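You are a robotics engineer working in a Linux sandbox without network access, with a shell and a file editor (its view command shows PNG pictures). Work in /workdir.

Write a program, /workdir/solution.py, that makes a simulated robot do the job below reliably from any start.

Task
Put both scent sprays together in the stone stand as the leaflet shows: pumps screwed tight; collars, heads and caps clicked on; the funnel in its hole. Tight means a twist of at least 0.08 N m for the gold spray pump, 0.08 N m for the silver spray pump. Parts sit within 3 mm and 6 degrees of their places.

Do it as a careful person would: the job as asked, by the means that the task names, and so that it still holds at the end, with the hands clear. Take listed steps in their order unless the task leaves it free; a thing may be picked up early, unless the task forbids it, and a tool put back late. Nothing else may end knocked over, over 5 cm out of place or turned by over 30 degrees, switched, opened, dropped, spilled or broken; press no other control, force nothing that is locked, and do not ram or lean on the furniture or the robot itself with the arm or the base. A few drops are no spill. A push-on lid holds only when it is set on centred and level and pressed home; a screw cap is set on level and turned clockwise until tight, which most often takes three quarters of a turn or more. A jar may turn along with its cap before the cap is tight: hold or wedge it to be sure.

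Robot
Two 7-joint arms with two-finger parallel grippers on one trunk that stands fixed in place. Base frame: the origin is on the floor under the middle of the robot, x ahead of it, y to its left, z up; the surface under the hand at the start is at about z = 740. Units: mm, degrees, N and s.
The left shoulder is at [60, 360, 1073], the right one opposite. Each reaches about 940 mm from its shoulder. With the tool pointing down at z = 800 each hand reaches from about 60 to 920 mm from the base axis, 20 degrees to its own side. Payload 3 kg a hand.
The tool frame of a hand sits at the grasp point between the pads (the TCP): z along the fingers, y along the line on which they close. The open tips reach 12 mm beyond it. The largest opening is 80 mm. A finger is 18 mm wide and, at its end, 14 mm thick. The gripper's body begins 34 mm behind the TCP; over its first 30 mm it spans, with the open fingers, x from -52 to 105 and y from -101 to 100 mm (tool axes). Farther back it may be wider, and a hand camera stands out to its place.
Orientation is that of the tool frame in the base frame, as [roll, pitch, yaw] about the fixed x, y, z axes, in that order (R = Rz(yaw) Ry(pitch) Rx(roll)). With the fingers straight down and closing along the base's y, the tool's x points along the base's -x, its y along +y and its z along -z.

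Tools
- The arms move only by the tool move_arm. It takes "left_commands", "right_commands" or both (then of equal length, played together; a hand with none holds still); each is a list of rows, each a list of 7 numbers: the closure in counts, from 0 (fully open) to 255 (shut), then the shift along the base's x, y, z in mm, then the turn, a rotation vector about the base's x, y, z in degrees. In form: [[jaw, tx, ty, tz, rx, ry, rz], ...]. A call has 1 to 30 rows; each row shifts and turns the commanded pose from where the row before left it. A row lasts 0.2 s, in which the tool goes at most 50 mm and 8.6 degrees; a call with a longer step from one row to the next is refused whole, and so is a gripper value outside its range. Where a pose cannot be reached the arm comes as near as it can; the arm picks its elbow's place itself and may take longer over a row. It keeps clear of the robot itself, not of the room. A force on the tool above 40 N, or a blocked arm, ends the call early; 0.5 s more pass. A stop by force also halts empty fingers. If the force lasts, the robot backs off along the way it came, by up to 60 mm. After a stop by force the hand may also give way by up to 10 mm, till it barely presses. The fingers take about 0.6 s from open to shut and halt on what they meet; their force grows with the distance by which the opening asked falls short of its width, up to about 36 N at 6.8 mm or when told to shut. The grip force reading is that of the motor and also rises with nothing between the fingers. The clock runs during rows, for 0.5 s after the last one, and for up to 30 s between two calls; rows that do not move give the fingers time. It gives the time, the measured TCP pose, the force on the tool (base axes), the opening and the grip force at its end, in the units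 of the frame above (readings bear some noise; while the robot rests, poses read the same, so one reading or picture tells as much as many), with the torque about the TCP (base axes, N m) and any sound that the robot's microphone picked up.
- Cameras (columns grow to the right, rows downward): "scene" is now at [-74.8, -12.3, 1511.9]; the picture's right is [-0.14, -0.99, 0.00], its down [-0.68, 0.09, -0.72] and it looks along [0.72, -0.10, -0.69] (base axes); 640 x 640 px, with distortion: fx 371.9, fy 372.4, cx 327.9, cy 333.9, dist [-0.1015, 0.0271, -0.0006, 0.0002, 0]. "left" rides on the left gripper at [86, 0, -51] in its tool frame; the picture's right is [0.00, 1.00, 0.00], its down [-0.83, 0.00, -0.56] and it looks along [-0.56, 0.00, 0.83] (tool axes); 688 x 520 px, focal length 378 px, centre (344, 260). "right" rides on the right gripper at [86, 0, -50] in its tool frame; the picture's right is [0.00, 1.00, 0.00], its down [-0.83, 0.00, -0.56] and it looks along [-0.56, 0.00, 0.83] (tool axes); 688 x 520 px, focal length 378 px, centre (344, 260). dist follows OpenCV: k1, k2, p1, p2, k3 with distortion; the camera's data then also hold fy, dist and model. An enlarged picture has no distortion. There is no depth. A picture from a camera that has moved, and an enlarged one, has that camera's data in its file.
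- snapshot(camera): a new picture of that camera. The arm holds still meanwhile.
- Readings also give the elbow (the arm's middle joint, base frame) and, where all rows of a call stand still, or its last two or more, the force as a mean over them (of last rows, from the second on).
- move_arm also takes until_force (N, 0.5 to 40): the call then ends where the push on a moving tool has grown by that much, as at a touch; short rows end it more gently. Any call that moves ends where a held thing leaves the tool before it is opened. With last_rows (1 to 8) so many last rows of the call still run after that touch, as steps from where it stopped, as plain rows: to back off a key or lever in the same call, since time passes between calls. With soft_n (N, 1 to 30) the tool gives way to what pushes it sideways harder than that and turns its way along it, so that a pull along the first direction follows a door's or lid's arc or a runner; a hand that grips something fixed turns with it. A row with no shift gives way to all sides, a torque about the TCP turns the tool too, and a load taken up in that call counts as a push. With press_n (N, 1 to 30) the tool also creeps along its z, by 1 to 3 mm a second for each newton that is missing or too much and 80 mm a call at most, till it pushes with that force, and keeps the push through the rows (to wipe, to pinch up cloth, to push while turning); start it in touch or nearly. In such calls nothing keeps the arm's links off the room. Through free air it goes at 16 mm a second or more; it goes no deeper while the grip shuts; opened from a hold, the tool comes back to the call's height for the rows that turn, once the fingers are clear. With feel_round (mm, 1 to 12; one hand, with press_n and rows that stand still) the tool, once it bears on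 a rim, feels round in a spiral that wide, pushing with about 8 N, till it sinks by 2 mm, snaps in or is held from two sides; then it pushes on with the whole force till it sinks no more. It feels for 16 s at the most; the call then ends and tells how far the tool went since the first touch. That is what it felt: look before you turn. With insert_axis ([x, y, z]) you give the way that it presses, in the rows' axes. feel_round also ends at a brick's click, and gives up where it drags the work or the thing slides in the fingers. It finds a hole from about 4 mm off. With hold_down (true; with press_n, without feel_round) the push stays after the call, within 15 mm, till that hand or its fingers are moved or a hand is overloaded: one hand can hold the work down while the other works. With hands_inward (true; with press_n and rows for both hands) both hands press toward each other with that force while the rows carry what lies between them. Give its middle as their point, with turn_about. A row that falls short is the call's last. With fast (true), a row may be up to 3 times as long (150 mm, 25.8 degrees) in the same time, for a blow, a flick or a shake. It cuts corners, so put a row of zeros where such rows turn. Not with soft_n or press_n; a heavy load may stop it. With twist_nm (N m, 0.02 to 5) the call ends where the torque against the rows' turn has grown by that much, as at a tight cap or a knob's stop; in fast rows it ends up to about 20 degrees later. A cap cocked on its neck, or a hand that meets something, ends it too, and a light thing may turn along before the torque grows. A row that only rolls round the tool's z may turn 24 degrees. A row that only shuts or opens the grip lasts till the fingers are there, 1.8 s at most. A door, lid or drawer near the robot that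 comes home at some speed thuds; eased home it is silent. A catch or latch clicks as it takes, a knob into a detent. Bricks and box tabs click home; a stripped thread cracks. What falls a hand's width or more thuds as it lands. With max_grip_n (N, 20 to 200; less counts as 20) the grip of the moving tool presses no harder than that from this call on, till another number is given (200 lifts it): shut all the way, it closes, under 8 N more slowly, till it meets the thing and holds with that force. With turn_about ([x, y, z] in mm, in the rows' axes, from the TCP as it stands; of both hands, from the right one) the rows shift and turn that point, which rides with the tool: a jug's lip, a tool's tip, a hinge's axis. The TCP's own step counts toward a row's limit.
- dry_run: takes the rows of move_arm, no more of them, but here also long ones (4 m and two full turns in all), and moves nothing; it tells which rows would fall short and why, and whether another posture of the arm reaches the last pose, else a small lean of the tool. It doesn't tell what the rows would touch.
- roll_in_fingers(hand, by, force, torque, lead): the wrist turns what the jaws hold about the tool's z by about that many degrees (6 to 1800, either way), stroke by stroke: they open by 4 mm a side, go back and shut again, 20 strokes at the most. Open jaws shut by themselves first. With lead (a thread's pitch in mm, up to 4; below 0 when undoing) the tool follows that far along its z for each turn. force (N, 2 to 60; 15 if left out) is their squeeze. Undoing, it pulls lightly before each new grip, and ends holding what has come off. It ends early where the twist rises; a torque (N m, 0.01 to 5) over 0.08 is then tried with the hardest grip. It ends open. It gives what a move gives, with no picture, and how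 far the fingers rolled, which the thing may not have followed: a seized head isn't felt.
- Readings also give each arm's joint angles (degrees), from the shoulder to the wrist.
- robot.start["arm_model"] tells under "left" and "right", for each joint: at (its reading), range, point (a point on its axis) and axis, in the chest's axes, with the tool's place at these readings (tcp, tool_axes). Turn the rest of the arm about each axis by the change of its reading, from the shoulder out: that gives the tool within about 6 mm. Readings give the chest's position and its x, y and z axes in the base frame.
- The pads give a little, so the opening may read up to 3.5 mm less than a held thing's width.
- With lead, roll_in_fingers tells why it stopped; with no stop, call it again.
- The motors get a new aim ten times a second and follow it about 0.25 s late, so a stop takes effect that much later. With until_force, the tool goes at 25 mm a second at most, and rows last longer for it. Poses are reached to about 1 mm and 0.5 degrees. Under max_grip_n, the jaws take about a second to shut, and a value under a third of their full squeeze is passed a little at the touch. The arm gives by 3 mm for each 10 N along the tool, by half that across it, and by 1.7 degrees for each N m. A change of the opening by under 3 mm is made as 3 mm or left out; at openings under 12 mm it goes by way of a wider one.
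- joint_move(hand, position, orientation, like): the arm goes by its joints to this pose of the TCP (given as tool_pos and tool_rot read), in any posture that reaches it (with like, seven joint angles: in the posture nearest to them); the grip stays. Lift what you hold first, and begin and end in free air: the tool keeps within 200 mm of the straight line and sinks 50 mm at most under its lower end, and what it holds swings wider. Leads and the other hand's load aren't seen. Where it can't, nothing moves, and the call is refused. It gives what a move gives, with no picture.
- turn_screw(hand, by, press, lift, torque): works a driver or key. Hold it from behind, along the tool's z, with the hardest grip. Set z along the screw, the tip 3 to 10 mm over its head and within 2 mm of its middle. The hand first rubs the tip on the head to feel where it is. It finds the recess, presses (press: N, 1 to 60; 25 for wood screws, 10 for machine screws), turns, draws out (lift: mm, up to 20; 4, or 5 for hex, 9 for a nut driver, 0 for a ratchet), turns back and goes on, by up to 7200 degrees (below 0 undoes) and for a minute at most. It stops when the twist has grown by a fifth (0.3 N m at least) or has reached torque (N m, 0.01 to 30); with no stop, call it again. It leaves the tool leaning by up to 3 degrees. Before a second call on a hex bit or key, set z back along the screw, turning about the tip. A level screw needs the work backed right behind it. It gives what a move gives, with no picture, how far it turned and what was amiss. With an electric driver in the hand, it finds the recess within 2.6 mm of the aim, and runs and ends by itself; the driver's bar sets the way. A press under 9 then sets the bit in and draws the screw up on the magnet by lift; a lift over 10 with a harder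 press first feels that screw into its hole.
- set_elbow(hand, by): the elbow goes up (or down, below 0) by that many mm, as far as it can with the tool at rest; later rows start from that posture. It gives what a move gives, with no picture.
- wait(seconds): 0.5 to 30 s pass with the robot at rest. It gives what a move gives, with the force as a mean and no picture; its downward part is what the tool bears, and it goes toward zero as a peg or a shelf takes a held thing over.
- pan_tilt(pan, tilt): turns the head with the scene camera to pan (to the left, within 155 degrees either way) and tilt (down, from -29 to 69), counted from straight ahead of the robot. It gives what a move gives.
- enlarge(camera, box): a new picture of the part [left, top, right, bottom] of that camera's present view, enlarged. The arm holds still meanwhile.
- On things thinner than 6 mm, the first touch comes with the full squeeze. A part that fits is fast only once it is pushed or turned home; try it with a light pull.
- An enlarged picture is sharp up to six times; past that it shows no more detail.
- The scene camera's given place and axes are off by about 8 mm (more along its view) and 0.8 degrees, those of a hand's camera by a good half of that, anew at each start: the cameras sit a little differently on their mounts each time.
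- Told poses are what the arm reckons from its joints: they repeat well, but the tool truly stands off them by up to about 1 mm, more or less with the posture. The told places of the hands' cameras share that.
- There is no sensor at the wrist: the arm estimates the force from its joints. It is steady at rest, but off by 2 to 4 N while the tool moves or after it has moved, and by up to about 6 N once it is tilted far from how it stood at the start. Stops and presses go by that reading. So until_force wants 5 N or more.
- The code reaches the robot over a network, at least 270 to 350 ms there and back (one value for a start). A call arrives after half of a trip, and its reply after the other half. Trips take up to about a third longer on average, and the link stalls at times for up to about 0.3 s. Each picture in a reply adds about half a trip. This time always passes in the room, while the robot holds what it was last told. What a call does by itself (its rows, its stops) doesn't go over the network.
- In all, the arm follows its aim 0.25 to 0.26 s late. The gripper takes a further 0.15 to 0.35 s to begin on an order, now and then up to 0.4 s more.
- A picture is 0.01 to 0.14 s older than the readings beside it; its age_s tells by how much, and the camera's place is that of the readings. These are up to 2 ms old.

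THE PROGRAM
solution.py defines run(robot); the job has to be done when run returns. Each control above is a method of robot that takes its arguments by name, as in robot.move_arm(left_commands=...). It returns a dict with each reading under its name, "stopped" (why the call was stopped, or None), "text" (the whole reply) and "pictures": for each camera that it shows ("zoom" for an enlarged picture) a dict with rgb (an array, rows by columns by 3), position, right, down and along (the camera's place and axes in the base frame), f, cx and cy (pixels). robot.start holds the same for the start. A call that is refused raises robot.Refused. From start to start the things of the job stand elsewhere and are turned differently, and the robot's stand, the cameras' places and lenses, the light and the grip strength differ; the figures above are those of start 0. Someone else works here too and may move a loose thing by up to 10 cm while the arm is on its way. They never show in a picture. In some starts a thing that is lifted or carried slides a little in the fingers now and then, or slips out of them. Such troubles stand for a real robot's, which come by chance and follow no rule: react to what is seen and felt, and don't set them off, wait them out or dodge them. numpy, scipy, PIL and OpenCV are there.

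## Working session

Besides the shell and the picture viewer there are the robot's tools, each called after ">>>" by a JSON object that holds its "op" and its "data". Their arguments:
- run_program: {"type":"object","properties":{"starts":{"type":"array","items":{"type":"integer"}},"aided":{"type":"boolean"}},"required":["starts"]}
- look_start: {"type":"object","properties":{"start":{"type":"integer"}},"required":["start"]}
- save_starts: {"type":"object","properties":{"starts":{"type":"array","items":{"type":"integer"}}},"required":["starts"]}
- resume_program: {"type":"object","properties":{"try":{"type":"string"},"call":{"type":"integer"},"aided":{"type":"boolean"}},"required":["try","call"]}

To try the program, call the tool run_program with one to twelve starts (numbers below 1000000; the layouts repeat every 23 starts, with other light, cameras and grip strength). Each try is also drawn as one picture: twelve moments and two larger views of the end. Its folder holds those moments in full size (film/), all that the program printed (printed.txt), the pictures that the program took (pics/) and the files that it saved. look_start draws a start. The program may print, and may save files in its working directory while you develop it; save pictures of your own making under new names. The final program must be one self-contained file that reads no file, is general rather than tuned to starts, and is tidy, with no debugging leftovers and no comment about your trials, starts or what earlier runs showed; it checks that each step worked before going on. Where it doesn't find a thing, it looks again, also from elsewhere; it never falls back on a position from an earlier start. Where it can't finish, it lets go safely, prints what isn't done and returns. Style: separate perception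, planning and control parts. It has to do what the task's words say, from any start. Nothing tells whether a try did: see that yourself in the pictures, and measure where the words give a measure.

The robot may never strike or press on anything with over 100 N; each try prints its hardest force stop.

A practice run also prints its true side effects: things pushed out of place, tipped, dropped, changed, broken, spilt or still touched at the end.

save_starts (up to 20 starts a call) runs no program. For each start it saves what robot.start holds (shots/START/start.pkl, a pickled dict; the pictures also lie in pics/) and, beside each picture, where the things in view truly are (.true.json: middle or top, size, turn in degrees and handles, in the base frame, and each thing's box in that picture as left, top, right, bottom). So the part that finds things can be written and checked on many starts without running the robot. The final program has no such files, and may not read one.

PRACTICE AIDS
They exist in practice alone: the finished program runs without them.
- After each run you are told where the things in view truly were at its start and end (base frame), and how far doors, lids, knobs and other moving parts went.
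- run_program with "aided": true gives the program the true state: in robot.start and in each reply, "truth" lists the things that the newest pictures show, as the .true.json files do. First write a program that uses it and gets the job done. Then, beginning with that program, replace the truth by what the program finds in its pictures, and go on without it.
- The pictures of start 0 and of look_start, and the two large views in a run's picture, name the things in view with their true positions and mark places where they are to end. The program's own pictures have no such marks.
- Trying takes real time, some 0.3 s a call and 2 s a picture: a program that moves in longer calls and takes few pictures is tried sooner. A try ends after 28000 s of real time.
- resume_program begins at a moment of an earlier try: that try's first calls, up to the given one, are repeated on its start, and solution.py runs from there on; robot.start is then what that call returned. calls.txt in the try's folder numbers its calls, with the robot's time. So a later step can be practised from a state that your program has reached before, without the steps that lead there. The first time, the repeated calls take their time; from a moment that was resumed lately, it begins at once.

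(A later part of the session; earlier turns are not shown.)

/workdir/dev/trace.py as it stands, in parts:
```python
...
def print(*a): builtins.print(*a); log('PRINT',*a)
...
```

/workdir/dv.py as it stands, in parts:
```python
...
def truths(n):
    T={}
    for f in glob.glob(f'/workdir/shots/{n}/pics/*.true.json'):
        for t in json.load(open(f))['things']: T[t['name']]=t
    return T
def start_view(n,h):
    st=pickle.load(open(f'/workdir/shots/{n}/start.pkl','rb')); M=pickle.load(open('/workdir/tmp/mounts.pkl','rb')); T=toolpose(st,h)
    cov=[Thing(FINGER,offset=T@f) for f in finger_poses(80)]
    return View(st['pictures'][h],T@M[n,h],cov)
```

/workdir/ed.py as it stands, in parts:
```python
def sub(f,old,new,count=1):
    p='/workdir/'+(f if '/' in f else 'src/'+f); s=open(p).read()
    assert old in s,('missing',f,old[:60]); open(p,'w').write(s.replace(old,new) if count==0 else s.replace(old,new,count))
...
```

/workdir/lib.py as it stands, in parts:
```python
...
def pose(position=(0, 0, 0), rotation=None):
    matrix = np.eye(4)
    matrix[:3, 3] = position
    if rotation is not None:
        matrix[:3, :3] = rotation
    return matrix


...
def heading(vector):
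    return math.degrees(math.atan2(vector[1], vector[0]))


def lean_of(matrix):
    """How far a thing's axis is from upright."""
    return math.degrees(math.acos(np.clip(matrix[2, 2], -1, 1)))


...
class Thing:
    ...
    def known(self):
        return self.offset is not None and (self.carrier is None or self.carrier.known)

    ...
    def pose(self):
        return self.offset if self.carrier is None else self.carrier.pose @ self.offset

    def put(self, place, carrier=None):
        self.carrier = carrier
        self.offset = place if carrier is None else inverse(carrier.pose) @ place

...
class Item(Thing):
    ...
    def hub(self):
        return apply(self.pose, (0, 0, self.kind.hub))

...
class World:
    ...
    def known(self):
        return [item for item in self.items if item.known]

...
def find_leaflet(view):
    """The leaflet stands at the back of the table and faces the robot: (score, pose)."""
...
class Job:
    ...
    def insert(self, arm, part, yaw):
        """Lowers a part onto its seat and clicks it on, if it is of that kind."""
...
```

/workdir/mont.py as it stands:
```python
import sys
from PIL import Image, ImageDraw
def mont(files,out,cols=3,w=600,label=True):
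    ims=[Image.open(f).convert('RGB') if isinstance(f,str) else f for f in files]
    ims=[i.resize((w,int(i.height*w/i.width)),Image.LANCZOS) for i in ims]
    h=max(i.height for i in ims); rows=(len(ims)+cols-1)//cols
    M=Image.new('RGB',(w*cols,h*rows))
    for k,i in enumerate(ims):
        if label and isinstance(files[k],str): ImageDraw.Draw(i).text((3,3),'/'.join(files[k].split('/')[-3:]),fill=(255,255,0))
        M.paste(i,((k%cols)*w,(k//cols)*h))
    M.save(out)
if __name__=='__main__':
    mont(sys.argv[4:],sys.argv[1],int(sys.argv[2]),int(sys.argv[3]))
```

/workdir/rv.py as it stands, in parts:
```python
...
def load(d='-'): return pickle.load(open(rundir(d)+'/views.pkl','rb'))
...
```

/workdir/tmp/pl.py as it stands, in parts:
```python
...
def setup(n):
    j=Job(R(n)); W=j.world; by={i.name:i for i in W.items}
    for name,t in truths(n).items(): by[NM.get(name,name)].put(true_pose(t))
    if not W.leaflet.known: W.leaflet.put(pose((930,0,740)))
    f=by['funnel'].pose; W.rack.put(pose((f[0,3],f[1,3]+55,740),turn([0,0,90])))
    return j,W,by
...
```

```bash
cd /workdir && cat src/20_fit.py src/25_find.py
```

```text
# =============================================================================
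# 2. Perception
# =============================================================================

# Brightness and two colour differences; colour tells an outline from a shadow.
CHANNELS = np.array([[0.25, 0.35, 0.25], [1.2, -1.2, 0.0], [0.8, 0.8, -1.6]], np.float32)


class View:
    """A pinhole picture. 'covers' maps things that hide what is behind them to their poses."""

    def __init__(self, picture, camera, covers=(), table_tint=(0, 0)):
        self.rgb = picture["rgb"]
        self.table_tint = table_tint
        self.focal = picture["f"]
        self.centre = np.array([picture["cx"], picture["cy"]]) - 0.5
        self.size = np.array(self.rgb.shape[1::-1])
        self.camera = camera
        self.eye = camera[:3, 3]
        self.covers = {thing: thing.pose for thing in covers}
        self._slopes = {}

    def without(self, *things):
        """The same picture, for a look at these things."""
        other = copy.copy(self)
        other.covers = {thing: place for thing, place in self.covers.items() if thing not in things}
        return other

    def with_moved(self, *things):
        """The same picture, now that more is known of where these things are."""
        other = copy.copy(self)
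        other.covers = {**self.covers, **{thing: thing.pose for thing in things}}
        return other

    def project(self, points):
        seen = apply(inverse(self.camera), points)
        return self.centre + self.focal * seen[..., :2] / np.maximum(seen[..., 2:], 1)

    def on_level(self, pixels, z):
        """The points at height z that show at these pixels."""
        flat = (np.asarray(pixels, float) - self.centre) / self.focal
        rays = np.concatenate([flat, np.ones_like(flat[..., :1])], axis=-1) @ self.camera[:3, :3].T
        return self.eye + rays * (z - self.eye[2]) / np.minimum(rays[..., 2:], -1e-3)

    def scale_at(self, point):
        """Pixels to the mm at a point."""
        return self.focal / max((point - self.eye) @ self.camera[:3, 2], 1)

    def contains(self, pixels, border=3):
        return ((pixels > border) & (pixels < self.size - 1 - border)).all(axis=-1)

    def slopes(self, blur):
        """The picture's contrast across x and across y, channel by channel."""
        blur = 2 ** (round(2 * math.log2(max(blur, 1.0))) / 2)
        if blur not in self._slopes:
            level = np.log(cv2.GaussianBlur(self.rgb.astype(np.float32), (0, 0), blur) + 25) @ CHANNELS.T
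            self._slopes[blur] = [cv2.Sobel(level, cv2.CV_32F, dx, 1 - dx) * (blur * 0.31) for dx in (1, 0)]
        return self._slopes[blur]

    def contrast(self, pixels, normals, blur):
        """The contrast across and along lines that pass these pixels (rows by columns by 2)."""
        maps = pixels.astype(np.float32)
        gx, gy = (cv2.remap(slope, maps, None, cv2.INTER_LINEAR) for slope in self.slopes(blur))
        nx, ny = normals[..., :1].astype(np.float32), normals[..., 1:].astype(np.float32)
        return np.linalg.norm(gx * nx + gy * ny, axis=-1), np.linalg.norm(gy * nx - gx * ny, axis=-1)

    def covered(self, points, margin=0.0):
        hidden = np.zeros(len(points), bool)
        for thing, place in self.covers.items():
            back = inverse(place)
            hidden |= thing.shape.hides(apply(back, points), apply(back, self.eye), margin)
        return hidden

    def edges(self, shape, place, margin=0.5):
        """A shape's visible edge points (own frame), their pixels and their normals in the picture."""
        index = shape.visible(apply(inverse(place), self.eye))
        points = apply(place, shape.points[index])
        pixels = self.project(points)
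        ways = self.project(points + shape.tangents[index] @ place[:3, :3].T) - pixels
        lengths = np.linalg.norm(ways, axis=1)
        keep = self.contains(pixels) & (lengths > 0.25 * self.scale_at(apply(place, shape.middle)))
        keep[keep] = ~self.covered(points[keep], margin)
        normals = ways[keep, ::-1] * [1, -1] / lengths[keep, None]
        return shape.points[index[keep]], pixels[keep], normals

    def tint(self):
        """Each pixel's redness and yellowness beyond the table's. Shadows don't show in it."""
        level = np.log(cv2.GaussianBlur(self.rgb.astype(np.float32), (0, 0), 0.8 + self.focal / 1200) + 5)
        return level[..., :2] - level[..., 1:] - np.float32(self.table_tint)

    def in_work_area(self):
        """The mask of the pixels that show the table's work area, or things on it."""
        pixels = grid(*map(np.arange, self.size)).reshape(*self.size, 2).swapaxes(0, 1)
        points = self.on_level(pixels, TABLE)[..., :2]
        return ((points > WORK_AREA[0]) & (points < WORK_AREA[1])).all(axis=-1)

    def uncovered(self, grow=0.0):
        """The mask of the pixels that show none of the covers, each grown by some mm."""
        mask = np.ones(self.rgb.shape[:2], bool)
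        for thing, place in self.covers.items():
            scale = self.scale_at(apply(place, thing.shape.middle))
            mask &= ~self.silhouette(thing.shape, place, min(grow * scale + 2, 20))
        return mask

    def silhouette(self, shape, place, grow=0):
        """The mask of the pixels that a shape covers, grown by some pixels."""
        mask = np.zeros(self.rgb.shape[:2], np.uint8)
        for piece in shape.pieces:
            corners = apply(place, piece.corners)
            if ((corners - self.eye) @ self.camera[:3, 2]).min() > 1:
                outline = cv2.convexHull(np.clip(self.project(corners), -9000, 9000).round().astype(np.int32))
                cv2.fillConvexPoly(mask, outline, 1)
                cv2.polylines(mask, [outline], True, 1, 1 + 2 * round(grow))
        return mask > 0


def edge_quality(across, along):
    """Near 1 for a clear edge that runs the expected way, near 0 for none."""
    return np.maximum(across - along, 0) / (across + 0.05)


def edge_score(view, shape, place, tolerance=0.3):
    """The share of a shape's edges that the picture shows, from 0 to 1."""
    _, pixels, normals = view.edges(shape, place)
    if len(pixels) < 10:
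        return 0.0
    span = max(tolerance * view.scale_at(apply(place, shape.middle)), 0.8)
    probes = pixels[:, None] + np.linspace(-span, span, 5)[:, None] * normals[:, None]
    quality = edge_quality(*view.contrast(probes, normals[:, None], span / 1.5)).max(axis=1)
    return float(quality.sum() / (len(quality) + 4))


def best_shift(view, shape, place, shifts, step):
    """Tries shifts of a pose that lie about a step apart. Gives the best score and its pose."""
    points, _, normals = view.edges(shape, place)
    if len(points) < 10:
        return 0.0, place
    some = np.linspace(0, len(points) - 1, min(len(points), 70)).astype(int)
    pixels = view.project(apply(place, points[some]) + shifts[:, None])
    blur = 0.5 * step * view.scale_at(apply(place, shape.middle))
    scores = edge_quality(*view.contrast(pixels, normals[some], blur)).sum(axis=1) / (len(some) + 4)
    return float(scores.max()), pose(shifts[scores.argmax()]) @ place


def match_edges(view, shape, place, reach):
    """Looks across each edge of a shape for the picture's edge, up to 'reach' mm away."""
    points, pixels, normals = view.edges(shape, place, margin=min(reach, 1.5) + 0.2)
    if not len(points):
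        return points, pixels, normals, np.zeros(0)
    span = max(reach * view.scale_at(apply(place, shape.middle)), 2.0)
    steps = np.linspace(-span, span, 25)
    across, along = view.contrast(pixels[:, None] + steps[:, None] * normals[:, None], normals[:, None], span / 6)
    peaks = (across[:, 1:-1] >= across[:, :-2]) & (across[:, 1:-1] > across[:, 2:])
    quality = edge_quality(across, along)[:, 1:-1] * peaks
    best = (quality * across[:, 1:-1] ** 0.3 * np.exp(-0.8 * (steps[1:-1] / span) ** 2)).argmax(axis=1)
    rows = np.arange(len(points))
    before, at, after = (across[rows, best + k] for k in range(3))
    shift = np.clip(0.5 * (before - after) / np.minimum(before - 2 * at + after, -1e-9), -0.5, 0.5)
    offsets = steps[best + 1] + shift * (steps[1] - steps[0])
    return points, pixels + offsets[:, None] * normals, normals, quality[rows, best]


def fit(sightings, spread, reaches, start=None):
    """Finds the unknowns with which shapes fall on the pictures' edges.

    A sighting is (view, shape, place), where place(unknowns) is the shape's pose.
    'spread' tells how far from zero each unknown is expected.
    """
    spread = np.asarray(spread, float)
    unknowns = np.zeros(len(spread)) if start is None else np.array(start, float)
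    for reach in reaches:
        matches = [match_edges(view, shape, place(unknowns), reach) for view, shape, place in sightings]
        weights = np.concatenate([match[3] for match in matches])
        slacks = [max(reach * view.scale_at(apply(place(unknowns), shape.middle)) / 4, 0.5)
                  for view, shape, place in sightings]

        def misses(values):
            return np.concatenate([
                ((view.project(apply(place(values), points)) - found) * normals).sum(axis=1) / slack
                for (view, _, place), (points, found, normals, _), slack in zip(sightings, matches, slacks)])

        slopes = np.column_stack([misses(unknowns + step) for step in 0.01 * np.eye(len(spread))])
        miss = misses(unknowns)
        slopes = (slopes - miss[:, None]) / 0.01
        change = np.zeros(len(spread))
        for softness in (4, 2, 1, 1, 1):
            trust = 0.3 * weights / (1 + ((miss + slopes @ change) / softness) ** 2)
            normal = slopes.T @ (trust[:, None] * slopes) + np.diag(spread ** -2)
            change = -np.linalg.solve(normal, slopes.T @ (trust * miss) + unknowns / spread ** 2)
        unknowns = unknowns + change
    return unknowns


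def refined(view, shape, place, spread, reaches, axes=np.eye(3)):
    """Fits one pose, shifted along and turned about these axes through the shape's middle.

    Blur makes a thing look a little larger or smaller, so its size is an unknown, too.
    """
    middle = pose(apply(place, shape.middle), axes)
    rest = inverse(middle) @ place

    def moved(change):
        return middle @ pose(change[:3], turn(change[3:6]) * (1 + change[6] / 100)) @ rest

    change = fit([(view, shape, moved)], (*spread, 0.5 if shape.radius < 60 else 0.1), reaches)
    return moved([*change[:6], 0])


def best_of(view, shape, places):
    """The score and the pose that fit best. The first one, which is what was expected, wins a near tie."""
    scores = [edge_score(view, shape, place) for place in places]
    best = int(np.argmax(scores)) if max(scores) > scores[0] + 0.04 else 0
    return scores[best], places[best]


def camera_mount(wide, close_ups, opening):
    """Where a camera truly sits in the tool frame, from pictures of the fingers taken in that frame."""
    marks = finger_marks(opening)
    shifts = grid(spaced(12, 1.2), spaced(12, 1.2), spaced(24, 2)) @ wide.camera[:3, :3].T
    _, start = best_shift(wide, marks, pose(), shifts, 1.2)

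    def moved(change):
        return nudged(start, change)

    change = fit([(view, marks, moved) for view in close_ups], [4, 4, 4, 0.6, 0.6, 0.6], [1.2, 1, 0.6, 0.4, 0.25, 0.25])
    score = min(edge_score(view, marks, moved(change), 0.15) for view in close_ups)
    return inverse(moved(change)) @ wide.camera, score


def colour_masks(view):
    """For each colour of the job's things, where it shows."""
    redness, yellowness = np.moveaxis(view.tint(), -1, 0)
    masks = {"gold": (yellowness > 0.22) & (redness < 0.45),
             "red": (redness > 0.25) & (yellowness < 0),
             "blue": (yellowness < -0.26) & (redness < 0.1)}
    fringe = cv2.dilate((masks["red"] | masks["blue"]).astype(np.uint8), np.ones((7, 7))) > 0
    masks["grey"] = (yellowness < -0.05) & (np.abs(redness + 0.03) < 0.1) & ~fringe
    return masks


@dataclass
class Spot:
    """A patch of one colour that no known thing explains."""
    mask: np.ndarray
    pixel: np.ndarray   # the middle of its bulk
    point: np.ndarray   # about where that is in the room
    area: float         # in square mm


def spots_in(world, view, colour):
    """The patches of a colour that lie wholly in a picture, largest first."""
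    bearers = [item for item in (world.stand, world.rack) if item.colour != colour]
    mask = colour_masks(view)[colour] & view.in_work_area() & view.without(*bearers).uncovered(3)
    _, labels, stats, centres = cv2.connectedComponentsWithStats(mask.astype(np.uint8))
    spots = []
    for label in 1 + np.argsort(-stats[1:, cv2.CC_STAT_AREA])[:20]:
        scale = view.scale_at(view.on_level(centres[label], TABLE + 10))
        area = stats[label, cv2.CC_STAT_AREA] / scale ** 2
        if area > 35 and view.contains(np.cumsum(stats[label, :4].reshape(2, 2), axis=0), 0).all():
            patch = labels == label
            width = round(scale * max(2 * math.sqrt(area), 18)) | 1
            bulk = cv2.blur(patch.astype(np.float32), (width, width), borderType=cv2.BORDER_CONSTANT)
            pixel = np.argwhere(bulk > 0.97 * bulk.max()).mean(axis=0)[::-1]
            spots.append(Spot(patch, pixel, view.on_level(pixel, TABLE + 10), area))
    return spots


def may_be(item, spot):
    """Whether a spot is of a size that this thing can show."""
    return 0.1 < spot.area / item.shape.radius ** 2 < 4.5 or item.kind is KINDS["pump"] and 80 < spot.area < 900


def stances(world, view, item, spot):
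    """The ways in which a thing may rest where a spot shows, each as a list of poses."""
    kind = item.kind
    supports = [(None, TABLE, lean) for lean in kind.leans]
    for support, top in ((world.stand, TABLE + STAND_HEIGHT), (world.rack, TABLE + RACK_HEIGHT)):
        if item.base and support.known:
            supports += [(support, top, lean) for lean in kind.leans]
            supports += [(support, top - SPOUT, 0)] * (kind is KINDS["funnel"])
    for support, level, lean in supports:
        height = apply(resting(kind, (0, 0), level, 0, lean), (0, 0, kind.hub))[2]
        x, y, _ = view.on_level(spot.pixel, height)
        if support and support.shape.pieces[0].distance(apply(inverse(support.pose), (x, y, TABLE + 10))) > 6:
            continue
        period = kind.period if lean % 180 == 0 else 360
        lever = np.linalg.norm(kind.shape.corners - (0, 0, kind.hub), axis=1).max()
        count = max(1, math.ceil(math.radians(period) * lever / (2.2 * kind.step)))
        yield [resting(kind, (x, y), level, period * k / count, lean) for k in range(count)]


def settled(view, shape, place, step):
    """Fits the pose of a thing that rests on something."""
    lying = 20 < lean_of(place) < 160
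    axes = turn([0, 0, heading(place[:3, 2])]) if lying else np.eye(3)
    place = refined(view, shape, place, (3, 3, 0.1, 0.01, 0.01, 5), (1.6 * step, step), axes)
    return refined(view, shape, place, (2, 2, 0.3, 0.01, 1.0 if lying else 0.01, 3), (0.6 * step, 0.5, 0.35), axes)


def on_axis(view, part):
    """Fits a part over its seat. One picture tells its height only if it is taken to be on the seat's axis."""
    step, axes = part.kind.step / 2, turn([0, 0, heading(view.eye - part.goal[:3, 3])])
    shifts = (grid([0], spaced(2, step), spaced(part.kind.entry, step)) + part.kind.entry / 2 * UP) @ axes.T
    places = [refined(view, part.shape, start, (0.001, 1, 3, 2, 0.05, 1), (3 * step, step, 0.5, 0.3, 0.3), axes)
              for start in (part.goal, best_shift(view, part.shape, part.goal, shifts, step)[1])]
    return best_of(view, part.shape, places)


def likeness(view, shape, place, spot):
    """How well a pose explains both the edges and a patch of colour, from 0 to 1, and how many edges it has."""
    explained = (view.silhouette(shape, place, 2) & spot.mask).sum() / spot.mask.sum()
    shown = len(view.edges(shape, place)[0])
    shown_share = shown / len(shape.visible(apply(inverse(place), view.eye)))
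    return edge_score(view, shape, place) * explained * math.sqrt(min(shown_share / 0.7, 1)), shown


def recognise(world, view, items, spot):
    """Which of these things a spot shows and how it lies: (likeness, thing, pose)."""
    found = [(0.0, None, None)]
    for item in items:
        step, shape, results = item.kind.step, world.whole(item), []
        for poses, reach in itertools.product(stances(world, view, item, spot), (step, 4 + 0.25 * item.shape.radius)):
            shifts = grid(spaced(reach, step), spaced(reach, step), [0])
            rough = sorted((best_shift(view, shape, place, shifts, step) for place in poses), key=lambda r: -r[0])
            places = [settled(view, shape, place, step) for _, place in rough[:2]]
            results += [(*likeness(view, shape, place, spot), place) for place in places]
        if item.base and item.base.known and spot.mask[view.silhouette(shape, item.goal)].sum() > spot.mask.sum() / 2:
            place = on_axis(view, item)[1]
            score, shown = likeness(view, shape, place, spot)
            results.append((1.15 * score, 2 * shown, place))
        score, _, place = max(results, key=lambda r: (r[0] - 0.2) * r[1] ** 0.3)
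        found.append((score, item, place))
    return max(found, key=lambda r: r[0])


def find_leaflet(view):
    """The leaflet stands at the back of the table and faces the robot: (score, pose)."""
    shifts = grid(spaced(160, 8), spaced(280, 8), [0])
    rough = [best_shift(view, LEAFLET, pose((930, y, TABLE), turn([0, 0, yaw])), shifts, 8)
             for y in (-100, 100) for yaw in spaced(24, 3)]
    places = [refined(view, LEAFLET, place, (10, 10, 0.5, 0.05, 0.05, 3), (12, 8, 5, 3))
              for _, place in sorted(rough, key=lambda r: -r[0])[:4]]
    return max(((edge_score(view, LEAFLET, place, 1.5), place) for place in places), key=lambda r: r[0])
```

```bash
cd /workdir && cat src/27_camera.py dev/trace.py tmp/pl.py ed.py lg.sh rv.py; ls runs
```

```text
SURE = 0.36     # a fit with a score over this is believed


class Camera:
    """A hand's camera. What it finds goes into the world."""

    def __init__(self, arm, world):
        self.arm, self.world = arm, world
        self.lens = arm.robot.start["pictures"][arm.side]
        axes = Rotation.from_matrix(np.column_stack([self.lens[key] for key in ("right", "down", "along")]))
        self.mount = inverse(arm.pose) @ pose(self.lens["position"], axes.as_matrix())
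        self.table_tint = (0, 0)

    def picture(self, points=None):
        """The whole picture, or the part of it that shows these points, enlarged."""
        if points is None:
            return self.arm.robot.snapshot(camera=self.arm.side)["pictures"][self.arm.side]
        wide = View(self.lens, self.arm.pose @ self.mount)
        pixels = wide.project(points)
        size = wide.size * np.clip((np.ptp(pixels, axis=0) / wide.size).max(), 1 / 6, 0.9)
        corner = np.clip((pixels.min(axis=0) + pixels.max(axis=0) - size) / 2, 0, wide.size - size)
        box = [int(value) for value in (*corner, *(corner + size))]
        return self.arm.robot.enlarge(camera=self.arm.side, box=box)["pictures"]["zoom"]

    def view(self, points=None):
        covers = self.arm.hand() + self.world.known()
        return View(self.picture(points), self.arm.pose @ self.mount, covers, self.table_tint)

    def view_of(self, points, margin):
        corners = grid(*zip(np.min(points, axis=0) - margin, np.max(points, axis=0) + margin))
        return self.view((corners + np.mean(corners, axis=0) * 0.2) / 1.2)

    def view_of_seat(self, part):
        """A close view of a part together with its seat and the top of what bears that."""
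        around = ring(36, STAND_HEIGHT - part.seat[2]) if part.base is self.world.stand else ring(24, 45 - part.seat[2])
        return self.view_of(np.vstack([apply(part.pose, part.shape.corners), apply(part.goal, around)]), 6)

    def calibrate(self):
        """Learns from the open fingers where the camera truly sits. Tells whether that worked."""
        wide = View(self.picture(), self.mount)
        marks = finger_marks(self.arm.opening).points
        close_ups = [View(self.picture(apply(self.arm.pose, grid((-14, 14), (y - 14, y + 14), (-22, 14)))), self.mount)
                     for y in (marks[:, 1].min() + 17, marks[:, 1].max() - 17)]
        mount, score = camera_mount(wide, close_ups, self.arm.opening)
        if score > 0.55:
            self.mount = mount
        return score > 0.55

    def overview(self):
        """A look from high up, which also shows the table's colour and the leaflet."""
        view = self.view()
        if not self.world.leaflet.known:
            score, place = find_leaflet(view)
            if score > 0.55:
                self.world.leaflet.put(place)
                view.covers[self.world.leaflet] = place
        view.table_tint = (0, 0)
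        self.table_tint = view.table_tint = np.median(view.tint()[view.in_work_area() & view.uncovered()], axis=0)
        return view

    def scan(self, view):
        """Forgets the things that a wide view shows to be gone, and looks for all that are missing."""
        for item in self.world.known():
            if item.carrier is None and item.colour and self.is_gone(view, item):
                view = view.without(*self.world.with_riders(item))
                item.lose()
        for colour in ("red", "blue", "gold", "grey"):
            for spot in spots_in(self.world, view, colour)[:8]:
                items = [item for item in self.world.items
                         if item.colour == colour and item.offset is None and may_be(item, spot)]
                if items and self.identify(items, spot):
                    view.covers.update({item: item.pose for item in self.world.known()})

    def is_gone(self, view, item):
        view = view.without(*self.world.with_riders(item))
        points, _, _ = view.edges(item.shape, item.pose, 3)
        in_sight = len(points) > 0.75 * len(item.shape.visible(apply(inverse(item.pose), view.eye)))
        if not in_sight or view.scale_at(item.hub) < 0.8:
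            return False
        filled = colour_masks(view)[item.colour][view.silhouette(item.shape, item.pose)].mean()
        return filled < 0.08 or edge_score(view, item.shape, item.pose, 2.5) < 0.25

    def identify(self, items, spot):
        """Takes a close look at a spot and tells whether it is one of these things."""
        view = self.view_of([spot.point], 0.9 * max(item.shape.radius for item in items) + 28)
        spots = spots_in(self.world, view, items[0].colour)
        spots = [other for other in spots if math.dist(other.point, spot.point) < 25 and other.area > spot.area / 3]
        if not spots:
            return False
        score, item, place = recognise(self.world, view, items, spots[0])
        if score > SURE:
            item.put(place)
            if item.base and item.base.known and item.is_on_seat():
                item.put(place, item.base)
        return score > SURE

    def track(self, item, view=None):
        """Measures a resting thing anew. Gives how far it was off, or None if it isn't there."""
        shape, step = self.world.whole(item), item.kind.step
        view = (view or self.view_of(apply(item.pose, shape.corners), 12)).without(*self.world.with_riders(item))
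        offsets = spaced(4 * step, step / 2)
        starts = item.pose, best_shift(view, shape, item.pose, grid(offsets, offsets, [0]), step / 2)[1]
        score, place = best_of(view, shape, [settled(view, shape, start, step / 2) for start in starts])
        if score < SURE:
            return None
        before = item.hub
        item.put(place, item.carrier)
        return math.dist(before, item.hub)

    def track_seat(self, part, view):
        """Measures a part's seat anew, in a close view. Tells whether it is still there."""
        stand = self.world.stand
        group = [item for item in self.world.with_riders(stand) if item is not part]
        # A flacon has play in its pocket, and what sits on it shows more clearly than its glass.
        nearest = [stand] if part.base is stand else [item for item in group if item.carrier is part.base]
        found = False
        for shown, reach in ((group, 4), (nearest or [part.base], 1.2)):
            goal, offsets, clear = part.goal, spaced(reach, 0.4), view.without(*shown)
            shape = joined([(item.shape, inverse(goal) @ item.pose) for item in shown])
            level = goal if found else pose((TABLE - stand.pose[2, 3]) * UP) @ goal
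            spread = (1.5, 1.5, 0.6, 0.01, 0.01, 0.5 if stand in shown else 0.01)
            starts = level, best_shift(clear, shape, level, grid(offsets, offsets, [0]), 0.4)[1]
            score, place = best_of(clear, shape, [refined(clear, shape, start, spread, (0.8, 0.5, 0.3))
                                                  for start in starts])
            if score > SURE:
                stand.put(place @ inverse(goal) @ stand.pose)
                view, found = view.with_moved(*group), True
        return found

    def measure_held(self, part, view):
        """Measures how a part lies between the fingers, where it may have slid or turned."""
        view, axes, step = view.without(part), self.arm.pose[:3, :3], part.kind.step / 2
        offsets = spaced(10, step)
        shifts = grid(offsets, [0], offsets) @ axes.T
        turned = [self.arm.pose @ pose(rotation=turn([0, angle, 0])) @ part.offset
                  for angle in spaced(24, 100 * step / part.shape.radius)]
        rough = max((best_shift(view, part.shape, place, shifts, step) for place in turned), key=lambda r: r[0])[1]
        score, place = best_of(view, part.shape, [
            refined(view, part.shape, start, (1, 0.2, 1, 0.3, 2, 0.3), (2 * step, step, 0.5, 0.3, 0.3), axes)
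            for start in (part.pose, rough)])
        if score > SURE:
            part.put(place, self.arm)
        return score > SURE

    def measure_seated(self, part, view):
        """Measures a part that should be on its seat, or on the way down to it."""
        score, place = on_axis(view.without(part), part)
        if score > SURE:
            part.put(place, part.base)
        return score > SURE


# ---- dev tracing
import pickle, time, traceback, builtins, sys
_log=open('log.txt','w'); np.set_printoptions(precision=2,suppress=True,linewidth=200)
def log(*a): builtins.print(*a,file=_log,flush=True)
def print(*a): builtins.print(*a); log('PRINT',*a)
_NM={'gold spray pump':'gold pump','silver spray pump':'silver pump','gold spray head':'gold head','silver spray head':'silver head','red flacon cap':'red cap','blue flacon cap':'blue cap','little funnel':'funnel','scent spray leaflet':'leaflet'}
class Proxy:
    def __init__(s,r): s.r=r; s.start=r.start; s.Refused=r.Refused; s.n=0; s.truth={}; s.t=0
    def __getattr__(s,name):
        def f(**k):
            r=getattr(s.r,name)(**k); s.n+=1
            for t in r.get('truth') or []: s.truth[_NM.get(t['name'],t['name'])]=t
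            if name=='dry_run':
                if 'every row is in reach' not in r: log('  dry_run FAIL',r['text'][:110].replace('\n',' '))
            elif 'time' in r and name not in('snapshot','enlarge'):
                s.t=r['time']; h=[h for h in('left','right') if h+'_commands' in k or k.get('hand')==h][0]; rows=k.get(h+'_commands'); 
                std=('tool_pos','tool_rot','contact_force','moment','gripper_width','grip_force','joint angles','elbow','mean force','chest position','chest axes','pan, tilt','time','text','pictures','truth','stopped',' hand)',"tool's z of")
                log(f"  [{r['time']:.0f}] {name[:4]} {h[0]}",f"{len(rows)}x j{rows[-1][0]} {np.sum(rows,0)[1:].round(1).tolist()}" if rows else '',{a:b for a,b in k.items() if 'commands' not in a and a not in('insert_axis','hand')} or '',f"-> {r[h+'_tool_pos']} F{r[h+'_contact_force']} w{r[h+'_gripper_width']} q{[round(q) for q in r[h+'_joint angles'][4:]]}",'STOP '+str(r['stopped']).replace('the force on the tool changed by as much as was asked','UF').split('hand):')[-1].split('; the commanded')[0] if r['stopped'] else '',{a:b for a,b in r.items() if not a.endswith(std)} or '')
            return r
        return f
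_views=[]; _job=None
def _pp(P): return f"{P[:3,3].round(1).tolist()} lean {lean_of(P):.1f} hd {heading(P[:3,2]) if 20<lean_of(P)<160 else heading(P[:3,0]):.1f}"
def _tr(n):
    t=_job.arms[0].robot.truth.get(n); return f"T{t['centre'][:2]} {t['foot_top_z']} tilt{t['tilt']}" if t else ''
def _wrap(cls,name,show):
    old=getattr(cls,name) if cls else globals()[name]
    def f(*a,**k):
        t=time.process_time(); r=old(*a,**k); dt=time.process_time()-t
        try: m=show(r,*a,**k)
        except Exception as e: m=f'{name} showerr {e!r}'
        if m: log(m,f'({dt:.1f}s)' if dt>1 else '')
        return r
    if cls: setattr(cls,name,f)
    else: globals()[name]=f
def _announce(name):
    old=getattr(Job,name)
    def f(s,*a,**k):
        log('==',name,*[x.name if isinstance(x,Item) else x.side if isinstance(x,Arm) else round(x,1) if isinstance(x,(int,float)) else '' for x in a]); return old(s,*a,**k)
    setattr(Job,name,f)
for _n in('approach','deliver','line_up','click','tighten','set_down','inspect','find_stand'): _announce(_n)
def _keep(v,c,*a,**k):
    v.n=len(_views); W=c.world
    _views.append(dict(jpg=cv2.imencode('.jpg',v.rgb,[1,95])[1],f=v.focal,c=v.centre+.5,cam=v.camera,tint=v.table_tint,tool=c.arm.pose,opening=c.arm.opening,side=c.arm.side,t=c.arm.robot.t,
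        world={i.name:(i.pose,getattr(i.carrier,'name',None) or getattr(i.carrier,'side',None)) for i in W.known()},truth=dict(c.arm.robot.truth),fits=[]))
_wrap(Camera,'view',_keep)
_last=[0]
_es=edge_score
def edge_score(view,shape,place,tolerance=.3):
    s=_es(view,shape,place,tolerance); _last.append(s); return s
def _best(): m=max(_last[-2:]); return f'v{len(_views)-1} s{m:.2f}'
def _fit(n,P): _views[-1]['fits'].append((n,P))
def _rec(r,world,view,items,spot):
    if r[1]: _fit(r[1].name,r[2])
    return f" recog v{len(_views)-1} {[i.name for i in items]} a{spot.area:.0f} -> {r[0]:.2f} "+(f"{r[1].name} {_pp(r[2])} {_tr(r[1].name)}" if r[1] else '')
_wrap(None,'recognise',_rec)
_wrap(None,'camera_mount',lambda r,w,*a:f"calib {r[1]:.2f} {r[0][:3,3]-w.camera[:3,3]} {turn_between(w.camera,r[0])}")
_wrap(None,'find_leaflet',lambda r,*a:f"leaflet {r[0]:.2f} {_pp(r[1])} {_tr('leaflet')}")
_wrap(Camera,'is_gone',lambda r,c,v,i:f" GONE {i.name} v{v.n}" if r else None)
def _trk(r,c,i,*a):
    _fit(i.name,i.pose); return f" track {i.name} {_best()} moved {r if r is None else round(r,2)} {_pp(i.pose)} {_tr(i.name)}"
_wrap(Camera,'track',_trk)
def _sea(r,c,i,*a):
    for o in c.world.with_riders(c.world.stand):
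        if o is not i: _fit(o.name,o.pose)
    return f" seat {_best()} {np.round(_last[-4:],2)} {r} goal {i.goal[:3,3]} miss {(i.pose-i.goal)[:3,3]} lean {lean_of(i.pose):.1f}"
_wrap(Camera,'track_seat',_sea)
def _hld(r,c,i,*a):
    _fit(i.name,i.pose); g=Grip.of_held(i,0); return f" held {i.name} {_best()} {r} o{g.origin} slant {g.slant:.1f} spin {g.spin:.1f} {_tr(i.name)}"
_wrap(Camera,'measure_held',_hld)
def _std(r,c,i,*a):
    if r: _fit(i.name,i.pose)
    return f" seated {i.name} {_best()} {r} {np.round(i.off_seat(),2) if r else ''} {_tr(i.name)}"
_wrap(Camera,'measure_seated',_std)
_wrap(Job,'take',lambda r,j,p,m:f" taken o{p.offset[:3,3]}")
_wrap(Planner,'plan',lambda m,pl,p,*a,**k:f"plan {p.name}: "+(f"{m.arm.side} {m.aim} slant {m.grip.slant:.1f} o{m.grip.origin} c{m.grip.cost:.1f} start {None if m.start is None else m.start.round(1)} end {None if m.end is None else m.end.round(1)}" if m else 'NONE'))
def main(job): job.run()
def run(robot):
    global _job
    t=time.time()
    try: _job=Job(Proxy(robot)); main(_job)
    except BaseException: log(traceback.format_exc()); builtins.print(traceback.format_exc()[-300:])
    finally:
        log('END real',round(time.time()-t),'cpu',round(time.process_time()),'calls',_job.arms[0].robot.n,'views',len(_views)); pickle.dump(_views,open('views.pkl','wb'))
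import sys,time; sys.path.insert(0,'/workdir')
from dv import *
NM={'gold spray pump':'gold pump','silver spray pump':'silver pump','gold spray head':'gold head','silver spray head':'silver head','red flacon cap':'red cap','blue flacon cap':'blue cap','little funnel':'funnel','scent spray leaflet':'leaflet'}
class R:
    def __init__(s,n): s.start=pickle.load(open(f'/workdir/shots/{n}/start.pkl','rb'))
    def dry_run(s,**k): return {'every row is in reach':1}
def setup(n):
    j=Job(R(n)); W=j.world; by={i.name:i for i in W.items}
    for name,t in truths(n).items(): by[NM.get(name,name)].put(true_pose(t))
    if not W.leaflet.known: W.leaflet.put(pose((930,0,740)))
    f=by['funnel'].pose; W.rack.put(pose((f[0,3],f[1,3]+55,740),turn([0,0,90])))
    return j,W,by
def play(j,p):
    out=[]
    for k in range(5):
        m=j.planner.plan(p)
        if m is None: out.append('NONE'); break
        out.append(f"{m.arm.side[0]}{'' if m.aim=='seat' else ':'+m.aim}({m.start[4]:.0f},{m.end[4]:.0f})")
        if m.aim=='seat': break
        P=hand_pose(m.end)@inverse(hand_pose(m.start))@p.pose
        lean=min(p.kind.leans,key=lambda l:abs(l-lean_of(P))); hub=apply(P,(0,0,p.kind.hub))
        p.put(resting(p.kind,hub[:2],TABLE,heading(P[:3,2]) if 20<lean<160 else heading(P[:3,0]),90 if lean==80 else lean))
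    return '>'.join(out)
if __name__=='__main__':
  for n in map(int,sys.argv[1:]):
    j,W,by=setup(n); t=time.time(); out=[]
    if not all(i.known for i in W.items): print(n,'missing',[i.name for i in W.items if not i.known]); continue
    for p in W.parts:
        out.append(play(j,p)); p.put(p.goal,p.base)
        if 'pump' in p.name:
            m=j.planner.plan(p); out[-1]+='+'+(f"{m.arm.side[0]}{m.start[4]:.0f}" if m else 'NONE')
    print(n,' '.join(out),f'{time.time()-t:.0f}s',flush=True)
def sub(f,old,new,count=1):
    p='/workdir/'+(f if '/' in f else 'src/'+f); s=open(p).read()
    assert old in s,('missing',f,old[:60]); open(p,'w').write(s.replace(old,new) if count==0 else s.replace(old,new,count))
def between(f,a,b,new):
    p='/workdir/'+(f if '/' in f else 'src/'+f); s=open(p).read()
    i=s.index(a); j=s.index(b,i+1) if b else len(s); open(p,'w').write(s[:i]+new+s[j:])
#!/bin/bash
# lg.sh [width] [run]
if [ -n "$2" ]; then d=$(ls -d /workdir/runs/$(printf %03d $2)_*); else d=$(ls -d /workdir/runs/* | tail -1); fi
sed -E "s/, /,/g; s/\{'until_force': 7\}/uf/; s/(-?[0-9]+)\.0([],])/\1\2/g; s/  +/ /g; s/ move / /; s/ tilt0//; s/stone stand/stand/" $d/log.txt | cut -c1-${1:-200}
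# replay helpers for saved views
from dv import *
import sys,cv2
def rundir(d='-'):
    return sorted(glob.glob('/workdir/runs/*'))[-1] if d=='-' else sorted(glob.glob(f'/workdir/runs/{int(d):03d}_*'))[-1]
def load(d='-'): return pickle.load(open(rundir(d)+'/views.pkl','rb'))
class FakeArm:
    known,carrier=True,None
    def __init__(s,r): s.pose=r['tool']; s.opening=r['opening']; s.side=r['side']
    def rides_on(s,_): return False
    def hand(s): return [Thing(FINGER, s, p) for p in finger_poses(s.opening)] + [Thing(PALM, s, pose())]
def rebuild(r):
    W=World(); arm=FakeArm(r); by={i.name:i for i in W.items}
    for i in W.items:
        if i.name in r['world']:
            P,c=r['world'][i.name]; i.put(P, by[c] if c in by else (arm if c==r['side'] else None))
    rgb=cv2.imdecode(r['jpg'],1)
    v=View(dict(rgb=rgb,f=r['f'],cx=r['c'][0],cy=r['c'][1]),r['cam'],arm.hand()+W.known(),r['tint'])
    return W,by,arm,v
def sheet(V,idx,out='tmp/m.png',cols=4,w=450):
    ims=[]
    for k in idx:
        r=V[k]; W,by,arm,v=rebuild(r); fits=dict(r['fits'])
        for n,P in fits.items(): 
            if by[n].carrier is None or not by[n].known or 1: v.covers[by[n]]=P
        im=None
        for n,P in fits.items():
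            vv=v.without(by[n]); 
            if im is not None: vv.rgb=np.array(im)
            im=overlay(vv,[(by[n].shape,P)],f"{k} "+list(fits)[0])
        ims.append(im if im is not None else overlay(v,[],str(k)))
    mont(ims,out,cols,w)
if __name__=='__main__':
    V=load(sys.argv[1]); idx=[]
    for a in sys.argv[2].split(','):
        idx+=list(range(int(a.split('-')[0]),int(a.split('-')[-1])+1))
    sheet(V,[i for i in idx if i<len(V)],cols=int(sys.argv[3]) if len(sys.argv)>3 else 4,w=int(sys.argv[4]) if len(sys.argv)>4 else 450)
002_start0
003_start0
004_start0
005_start0
006_start0
007_start0
008_start0
009_start0
010_start0
011_start0
012_start0
013_start0
014_start0
015_start0
016_start0
017_start0
018_start0
019_start0
020_start0
020_start1
```

```bash
cd /workdir && export OMP_NUM_THREADS=1 && cat > tmp/why.py <<'E'
import sys; sys.path.insert(0,'/workdir/tmp')
from pl import *
for n,name in ((11,'gold pump'),(12,'blue cap'),(18,'silver pump')):
    j,W,by=setup(n)
    for p in W.parts:
        if p.name==name: break
        p.put(p.goal,p.base)
    print(n,name,p.pose[:3,3].round(),p.hub.round(),'lean',lean_of(p.pose),'hd',heading(p.pose[:3,2]),'stand',W.stand.pose[:3,3].round(),heading(W.stand.pose[:3,0]))
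    for i in W.known():
        if i is not p and math.dist(i.hub[:2],p.hub[:2])<260: print('   ',i.name,i.hub.round(),round(lean_of(i.pose)),round(heading(i.pose[:3,0])))
E
python3 tmp/why.py; cat dv.py | head -40
```

```text
11 gold pump [826. -59. 750.] [838.  -3. 750.] lean 90.0 hd 78.00000000000001 stand [719.  83. 740.] -82.0
    leaflet [930.   0. 870.] 0 0
    rack [ 785. -170.  775.] 0 90
    stone stand [719.  83. 760.] 0 -82
    pink flacon [712. 134. 782.] 0 -82
    blue flacon [722.  65. 782.] 0 -82
    silver pump [595. -22. 750.] 90 111
    gold head [638. 135. 749.] 0 -151
    red cap [ 682. -138.  761.] 0 139
    blue cap [ 718. -221.  761.] 0 -159
    funnel [ 785. -225.  813.] 0 -90
12 blue cap [ 908. -170.  740.] [ 908. -170.  761.] lean 8.537736462515939e-07 hd 0.0 stand [692. -50. 740.] 2.0
    leaflet [930.   0. 870.] 0 0
    rack [ 735. -220.  775.] 0 90
    stone stand [692. -50. 760.] 0 2
    blue flacon [710. -49. 782.] 0 2
    silver pump [710. -49. 818.] 0 2
    silver collar [710. -49. 817.] 0 2
    silver head [710. -49. 836.] 0 2
    funnel [ 735. -275.  813.] 0 -90
18 silver pump [ 856. -190.  750.] [ 912. -191.  750.] lean 90.0 hd -0.9999999999999959 stand [670.  48. 740.] 93.0
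    leaflet [930.   0. 870.] 0 0
    rack [ 785. -220.  775.] 0 90
    blue cap [824. -84. 761.] 0 -47
    funnel [ 785. -275.  813.] 0 -90
from lib import *
import lib, pickle, glob
from PIL import Image, ImageDraw
from mont import mont
np.set_printoptions(precision=2,suppress=True,linewidth=170)
def told(p): 
    return pose(p['position'],Rotation.from_matrix(np.array([p['right'],p['down'],p['along']]).T).as_matrix())
def toolpose(st,h): return pose(st[h+'_tool_pos'],Rotation.from_euler('xyz',st[h+'_tool_rot'],degrees=True).as_matrix())
def overlay(v,items,text='',crop=None):
    im=Image.fromarray(v.rgb.copy()); d=ImageDraw.Draw(im); allp=[]
    for sh,pl in items:
        _,px,_=v.edges(sh,pl); allp.append(px)
        for u,w in px: d.rectangle([u-.5,w-.5,u+.5,w+.5],fill=(0,255,0))
    if crop and allp and len(np.vstack(allp)):
        a=np.vstack(allp); c=(a.min(0)+a.max(0))/2; r=(a.max(0)-a.min(0)).max()/2*crop+5; im=im.crop((c[0]-r,c[1]-r,c[0]+r,c[1]+r)).resize((400,400),Image.BICUBIC); d=ImageDraw.Draw(im)
    d.text((3,3),text,fill=(255,0,0),font_size=20); return im
import json
SH={'stand':STAND,'flacon':FLACON,'funnel':FUNNEL,'pump':PUMP,'collar':COLLAR,'head':HEAD,'cap':CAP,'leaflet':LEAFLET}
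def true_pose(t):
    k=t['name'].split()[-1]
    if k=='pump' and t['tilt']>45: return pose([*t['centre'][:2],750.5],turn([0,0,t['yaw']])@turn([0,-90,0]))@pose([0,0,-36.5])
    return pose([*t['centre'][:2],t['foot_top_z'][0]],turn([0,0,t['yaw']+(90 if k=='leaflet' else 0)]))
def truths(n):
    T={}
    for f in glob.glob(f'/workdir/shots/{n}/pics/*.true.json'):
        for t in json.load(open(f))['things']: T[t['name']]=t
    return T
def start_view(n,h):
    st=pickle.load(open(f'/workdir/shots/{n}/start.pkl','rb')); M=pickle.load(open('/workdir/tmp/mounts.pkl','rb')); T=toolpose(st,h)
    cov=[Thing(FINGER,offset=T@f) for f in finger_poses(80)]
    return View(st['pictures'][h],T@M[n,h],cov)
```

```bash
cd /workdir && export OMP_NUM_THREADS=1 && python3 - <<'E'
from dv import *
for n in range(20):
    T=truths(n); t=T.get('scent spray leaflet'); print(n, (t['centre'],t['yaw']) if t else None, max((round(v['centre'][0]),k) for k,v in T.items() if 'leaf' not in k))
ims=[Image.open(glob.glob(f'shots/{n}/pics/*scene*.png')[0]).crop((130,130,560,450)) for n in (11,12,18)]
mont(ims,'tmp/m.png',3,600)
E
```

```text
0 ([918.0, -95.0, 873.0], -88.0) (804, 'silver collar')
1 None (749, 'silver spray pump')
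2 None (801, 'red flacon cap')
3 ([939.0, 57.0, 873.0], -91.0) (758, 'gold spray head')
4 None (816, 'blue flacon cap')
5 None (735, 'little funnel')
6 ([974.0, -36.0, 873.0], -100.0) (856, 'blue flacon')
7 None (785, 'little funnel')
8 None (790, 'silver collar')
9 ([968.0, 58.0, 873.0], -87.0) (785, 'little funnel')
10 ([938.0, 42.0, 873.0], -81.0) (753, 'gold collar')
11 None (839, 'blue flacon')
12 None (908, 'blue flacon cap')
13 None (855, 'pink flacon')
14 None (910, 'blue flacon')
15 None (815, 'blue flacon')
16 None (771, 'silver collar')
17 None (852, 'silver collar')
18 None (892, 'silver spray pump')
19 ([962.0, 91.0, 873.0], -93.0) (826, 'silver collar')
```

View /workdir/tmp/m.png

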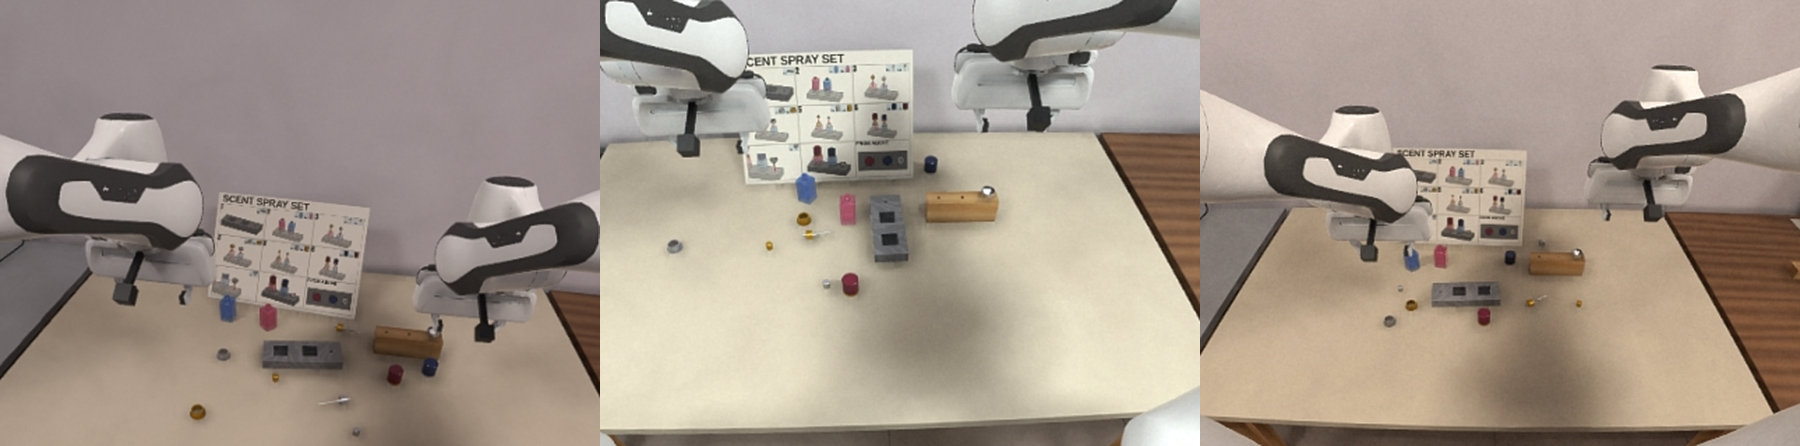

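```bash
cd /workdir && export OMP_NUM_THREADS=1 && python3 - <<'E'
from dv import *
L={}
for n in range(20):
    r=[find_leaflet(start_view(n,h)) for h in ('left','right')]
    s,p=max(r,key=lambda r:r[0]); L[n]=p; print(n,[round(x[0],2) for x in r],p[:3,3].round(),round(heading(p[:3,0])))
pickle.dump(L,open('tmp/leaf.pkl','wb'))
E
python3 - <<'E'
import sys; sys.path.insert(0,'/workdir')
from ed import *
sub('tmp/pl.py',"W.leaflet.put(pose((930,0,740)))","W.leaflet.put(pickle.load(open('/workdir/tmp/leaf.pkl','rb'))[n])")
E
python3 tmp/pl.py 11 12 18
```

```text
0 [0.6, 0.75] [919. -95. 741.] 2
1 [0.75, 0.64] [935. 132. 741.] -9
2 [0.76, 0.65] [947. 125. 741.] -2
3 [0.74, 0.78] [939.  60. 740.] 0
4 [0.75, 0.63] [960.  54. 741.] -3
5 [0.71, 0.79] [952.   7. 741.] 3
6 [0.68, 0.75] [975. -36. 741.] -10
7 [0.74, 0.68] [1008.   10.  740.] -1
8 [0.73, 0.62] [951.  90. 741.] -2
9 [0.78, 0.7] [970.  58. 741.] 3
10 [0.53, 0.77] [938.  40. 741.] 9
11 [0.65, 0.64] [1002.  163.  740.] -4
12 [0.71, 0.57] [967.  89. 741.] 1
13 [0.64, 0.78] [957. -40. 741.] 3
14 [0.68, 0.77] [989. 165. 740.] 3
15 [0.8, 0.66] [994. 107. 740.] -2
16 [0.77, 0.62] [954. 112. 740.] -6
17 [0.77, 0.44] [1014.  209.  740.] 3
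18 [0.75, 0.62] [1007.   84.  740.] -2
19 [0.77, 0.65] [964.  92. 741.] -3
11 l(15,15) l(8,8) NONE+l0 l(-30,60)+l8 l(8,8) l(8,8) l(0,0) l(0,0) l(15,15) r(15,15) r(15,15) 8s
12 l(15,15) l(8,8) l(30,-60)+r0 r:away(0,0)>l(-45,45)+r8 l(8,8) l(8,8) l(0,0) r(0,0) r(0,0) r(30,30) r(-8,-8) 6s
18 l(8,8) l(8,8) r(-30,60)+r8 r:stopover(-30,-40)>l(-38,52)+l0 l(8,8) l(0,0) r(0,0) l(0,0) r(8,8) r(8,8) r(-15,-15) 6s
```

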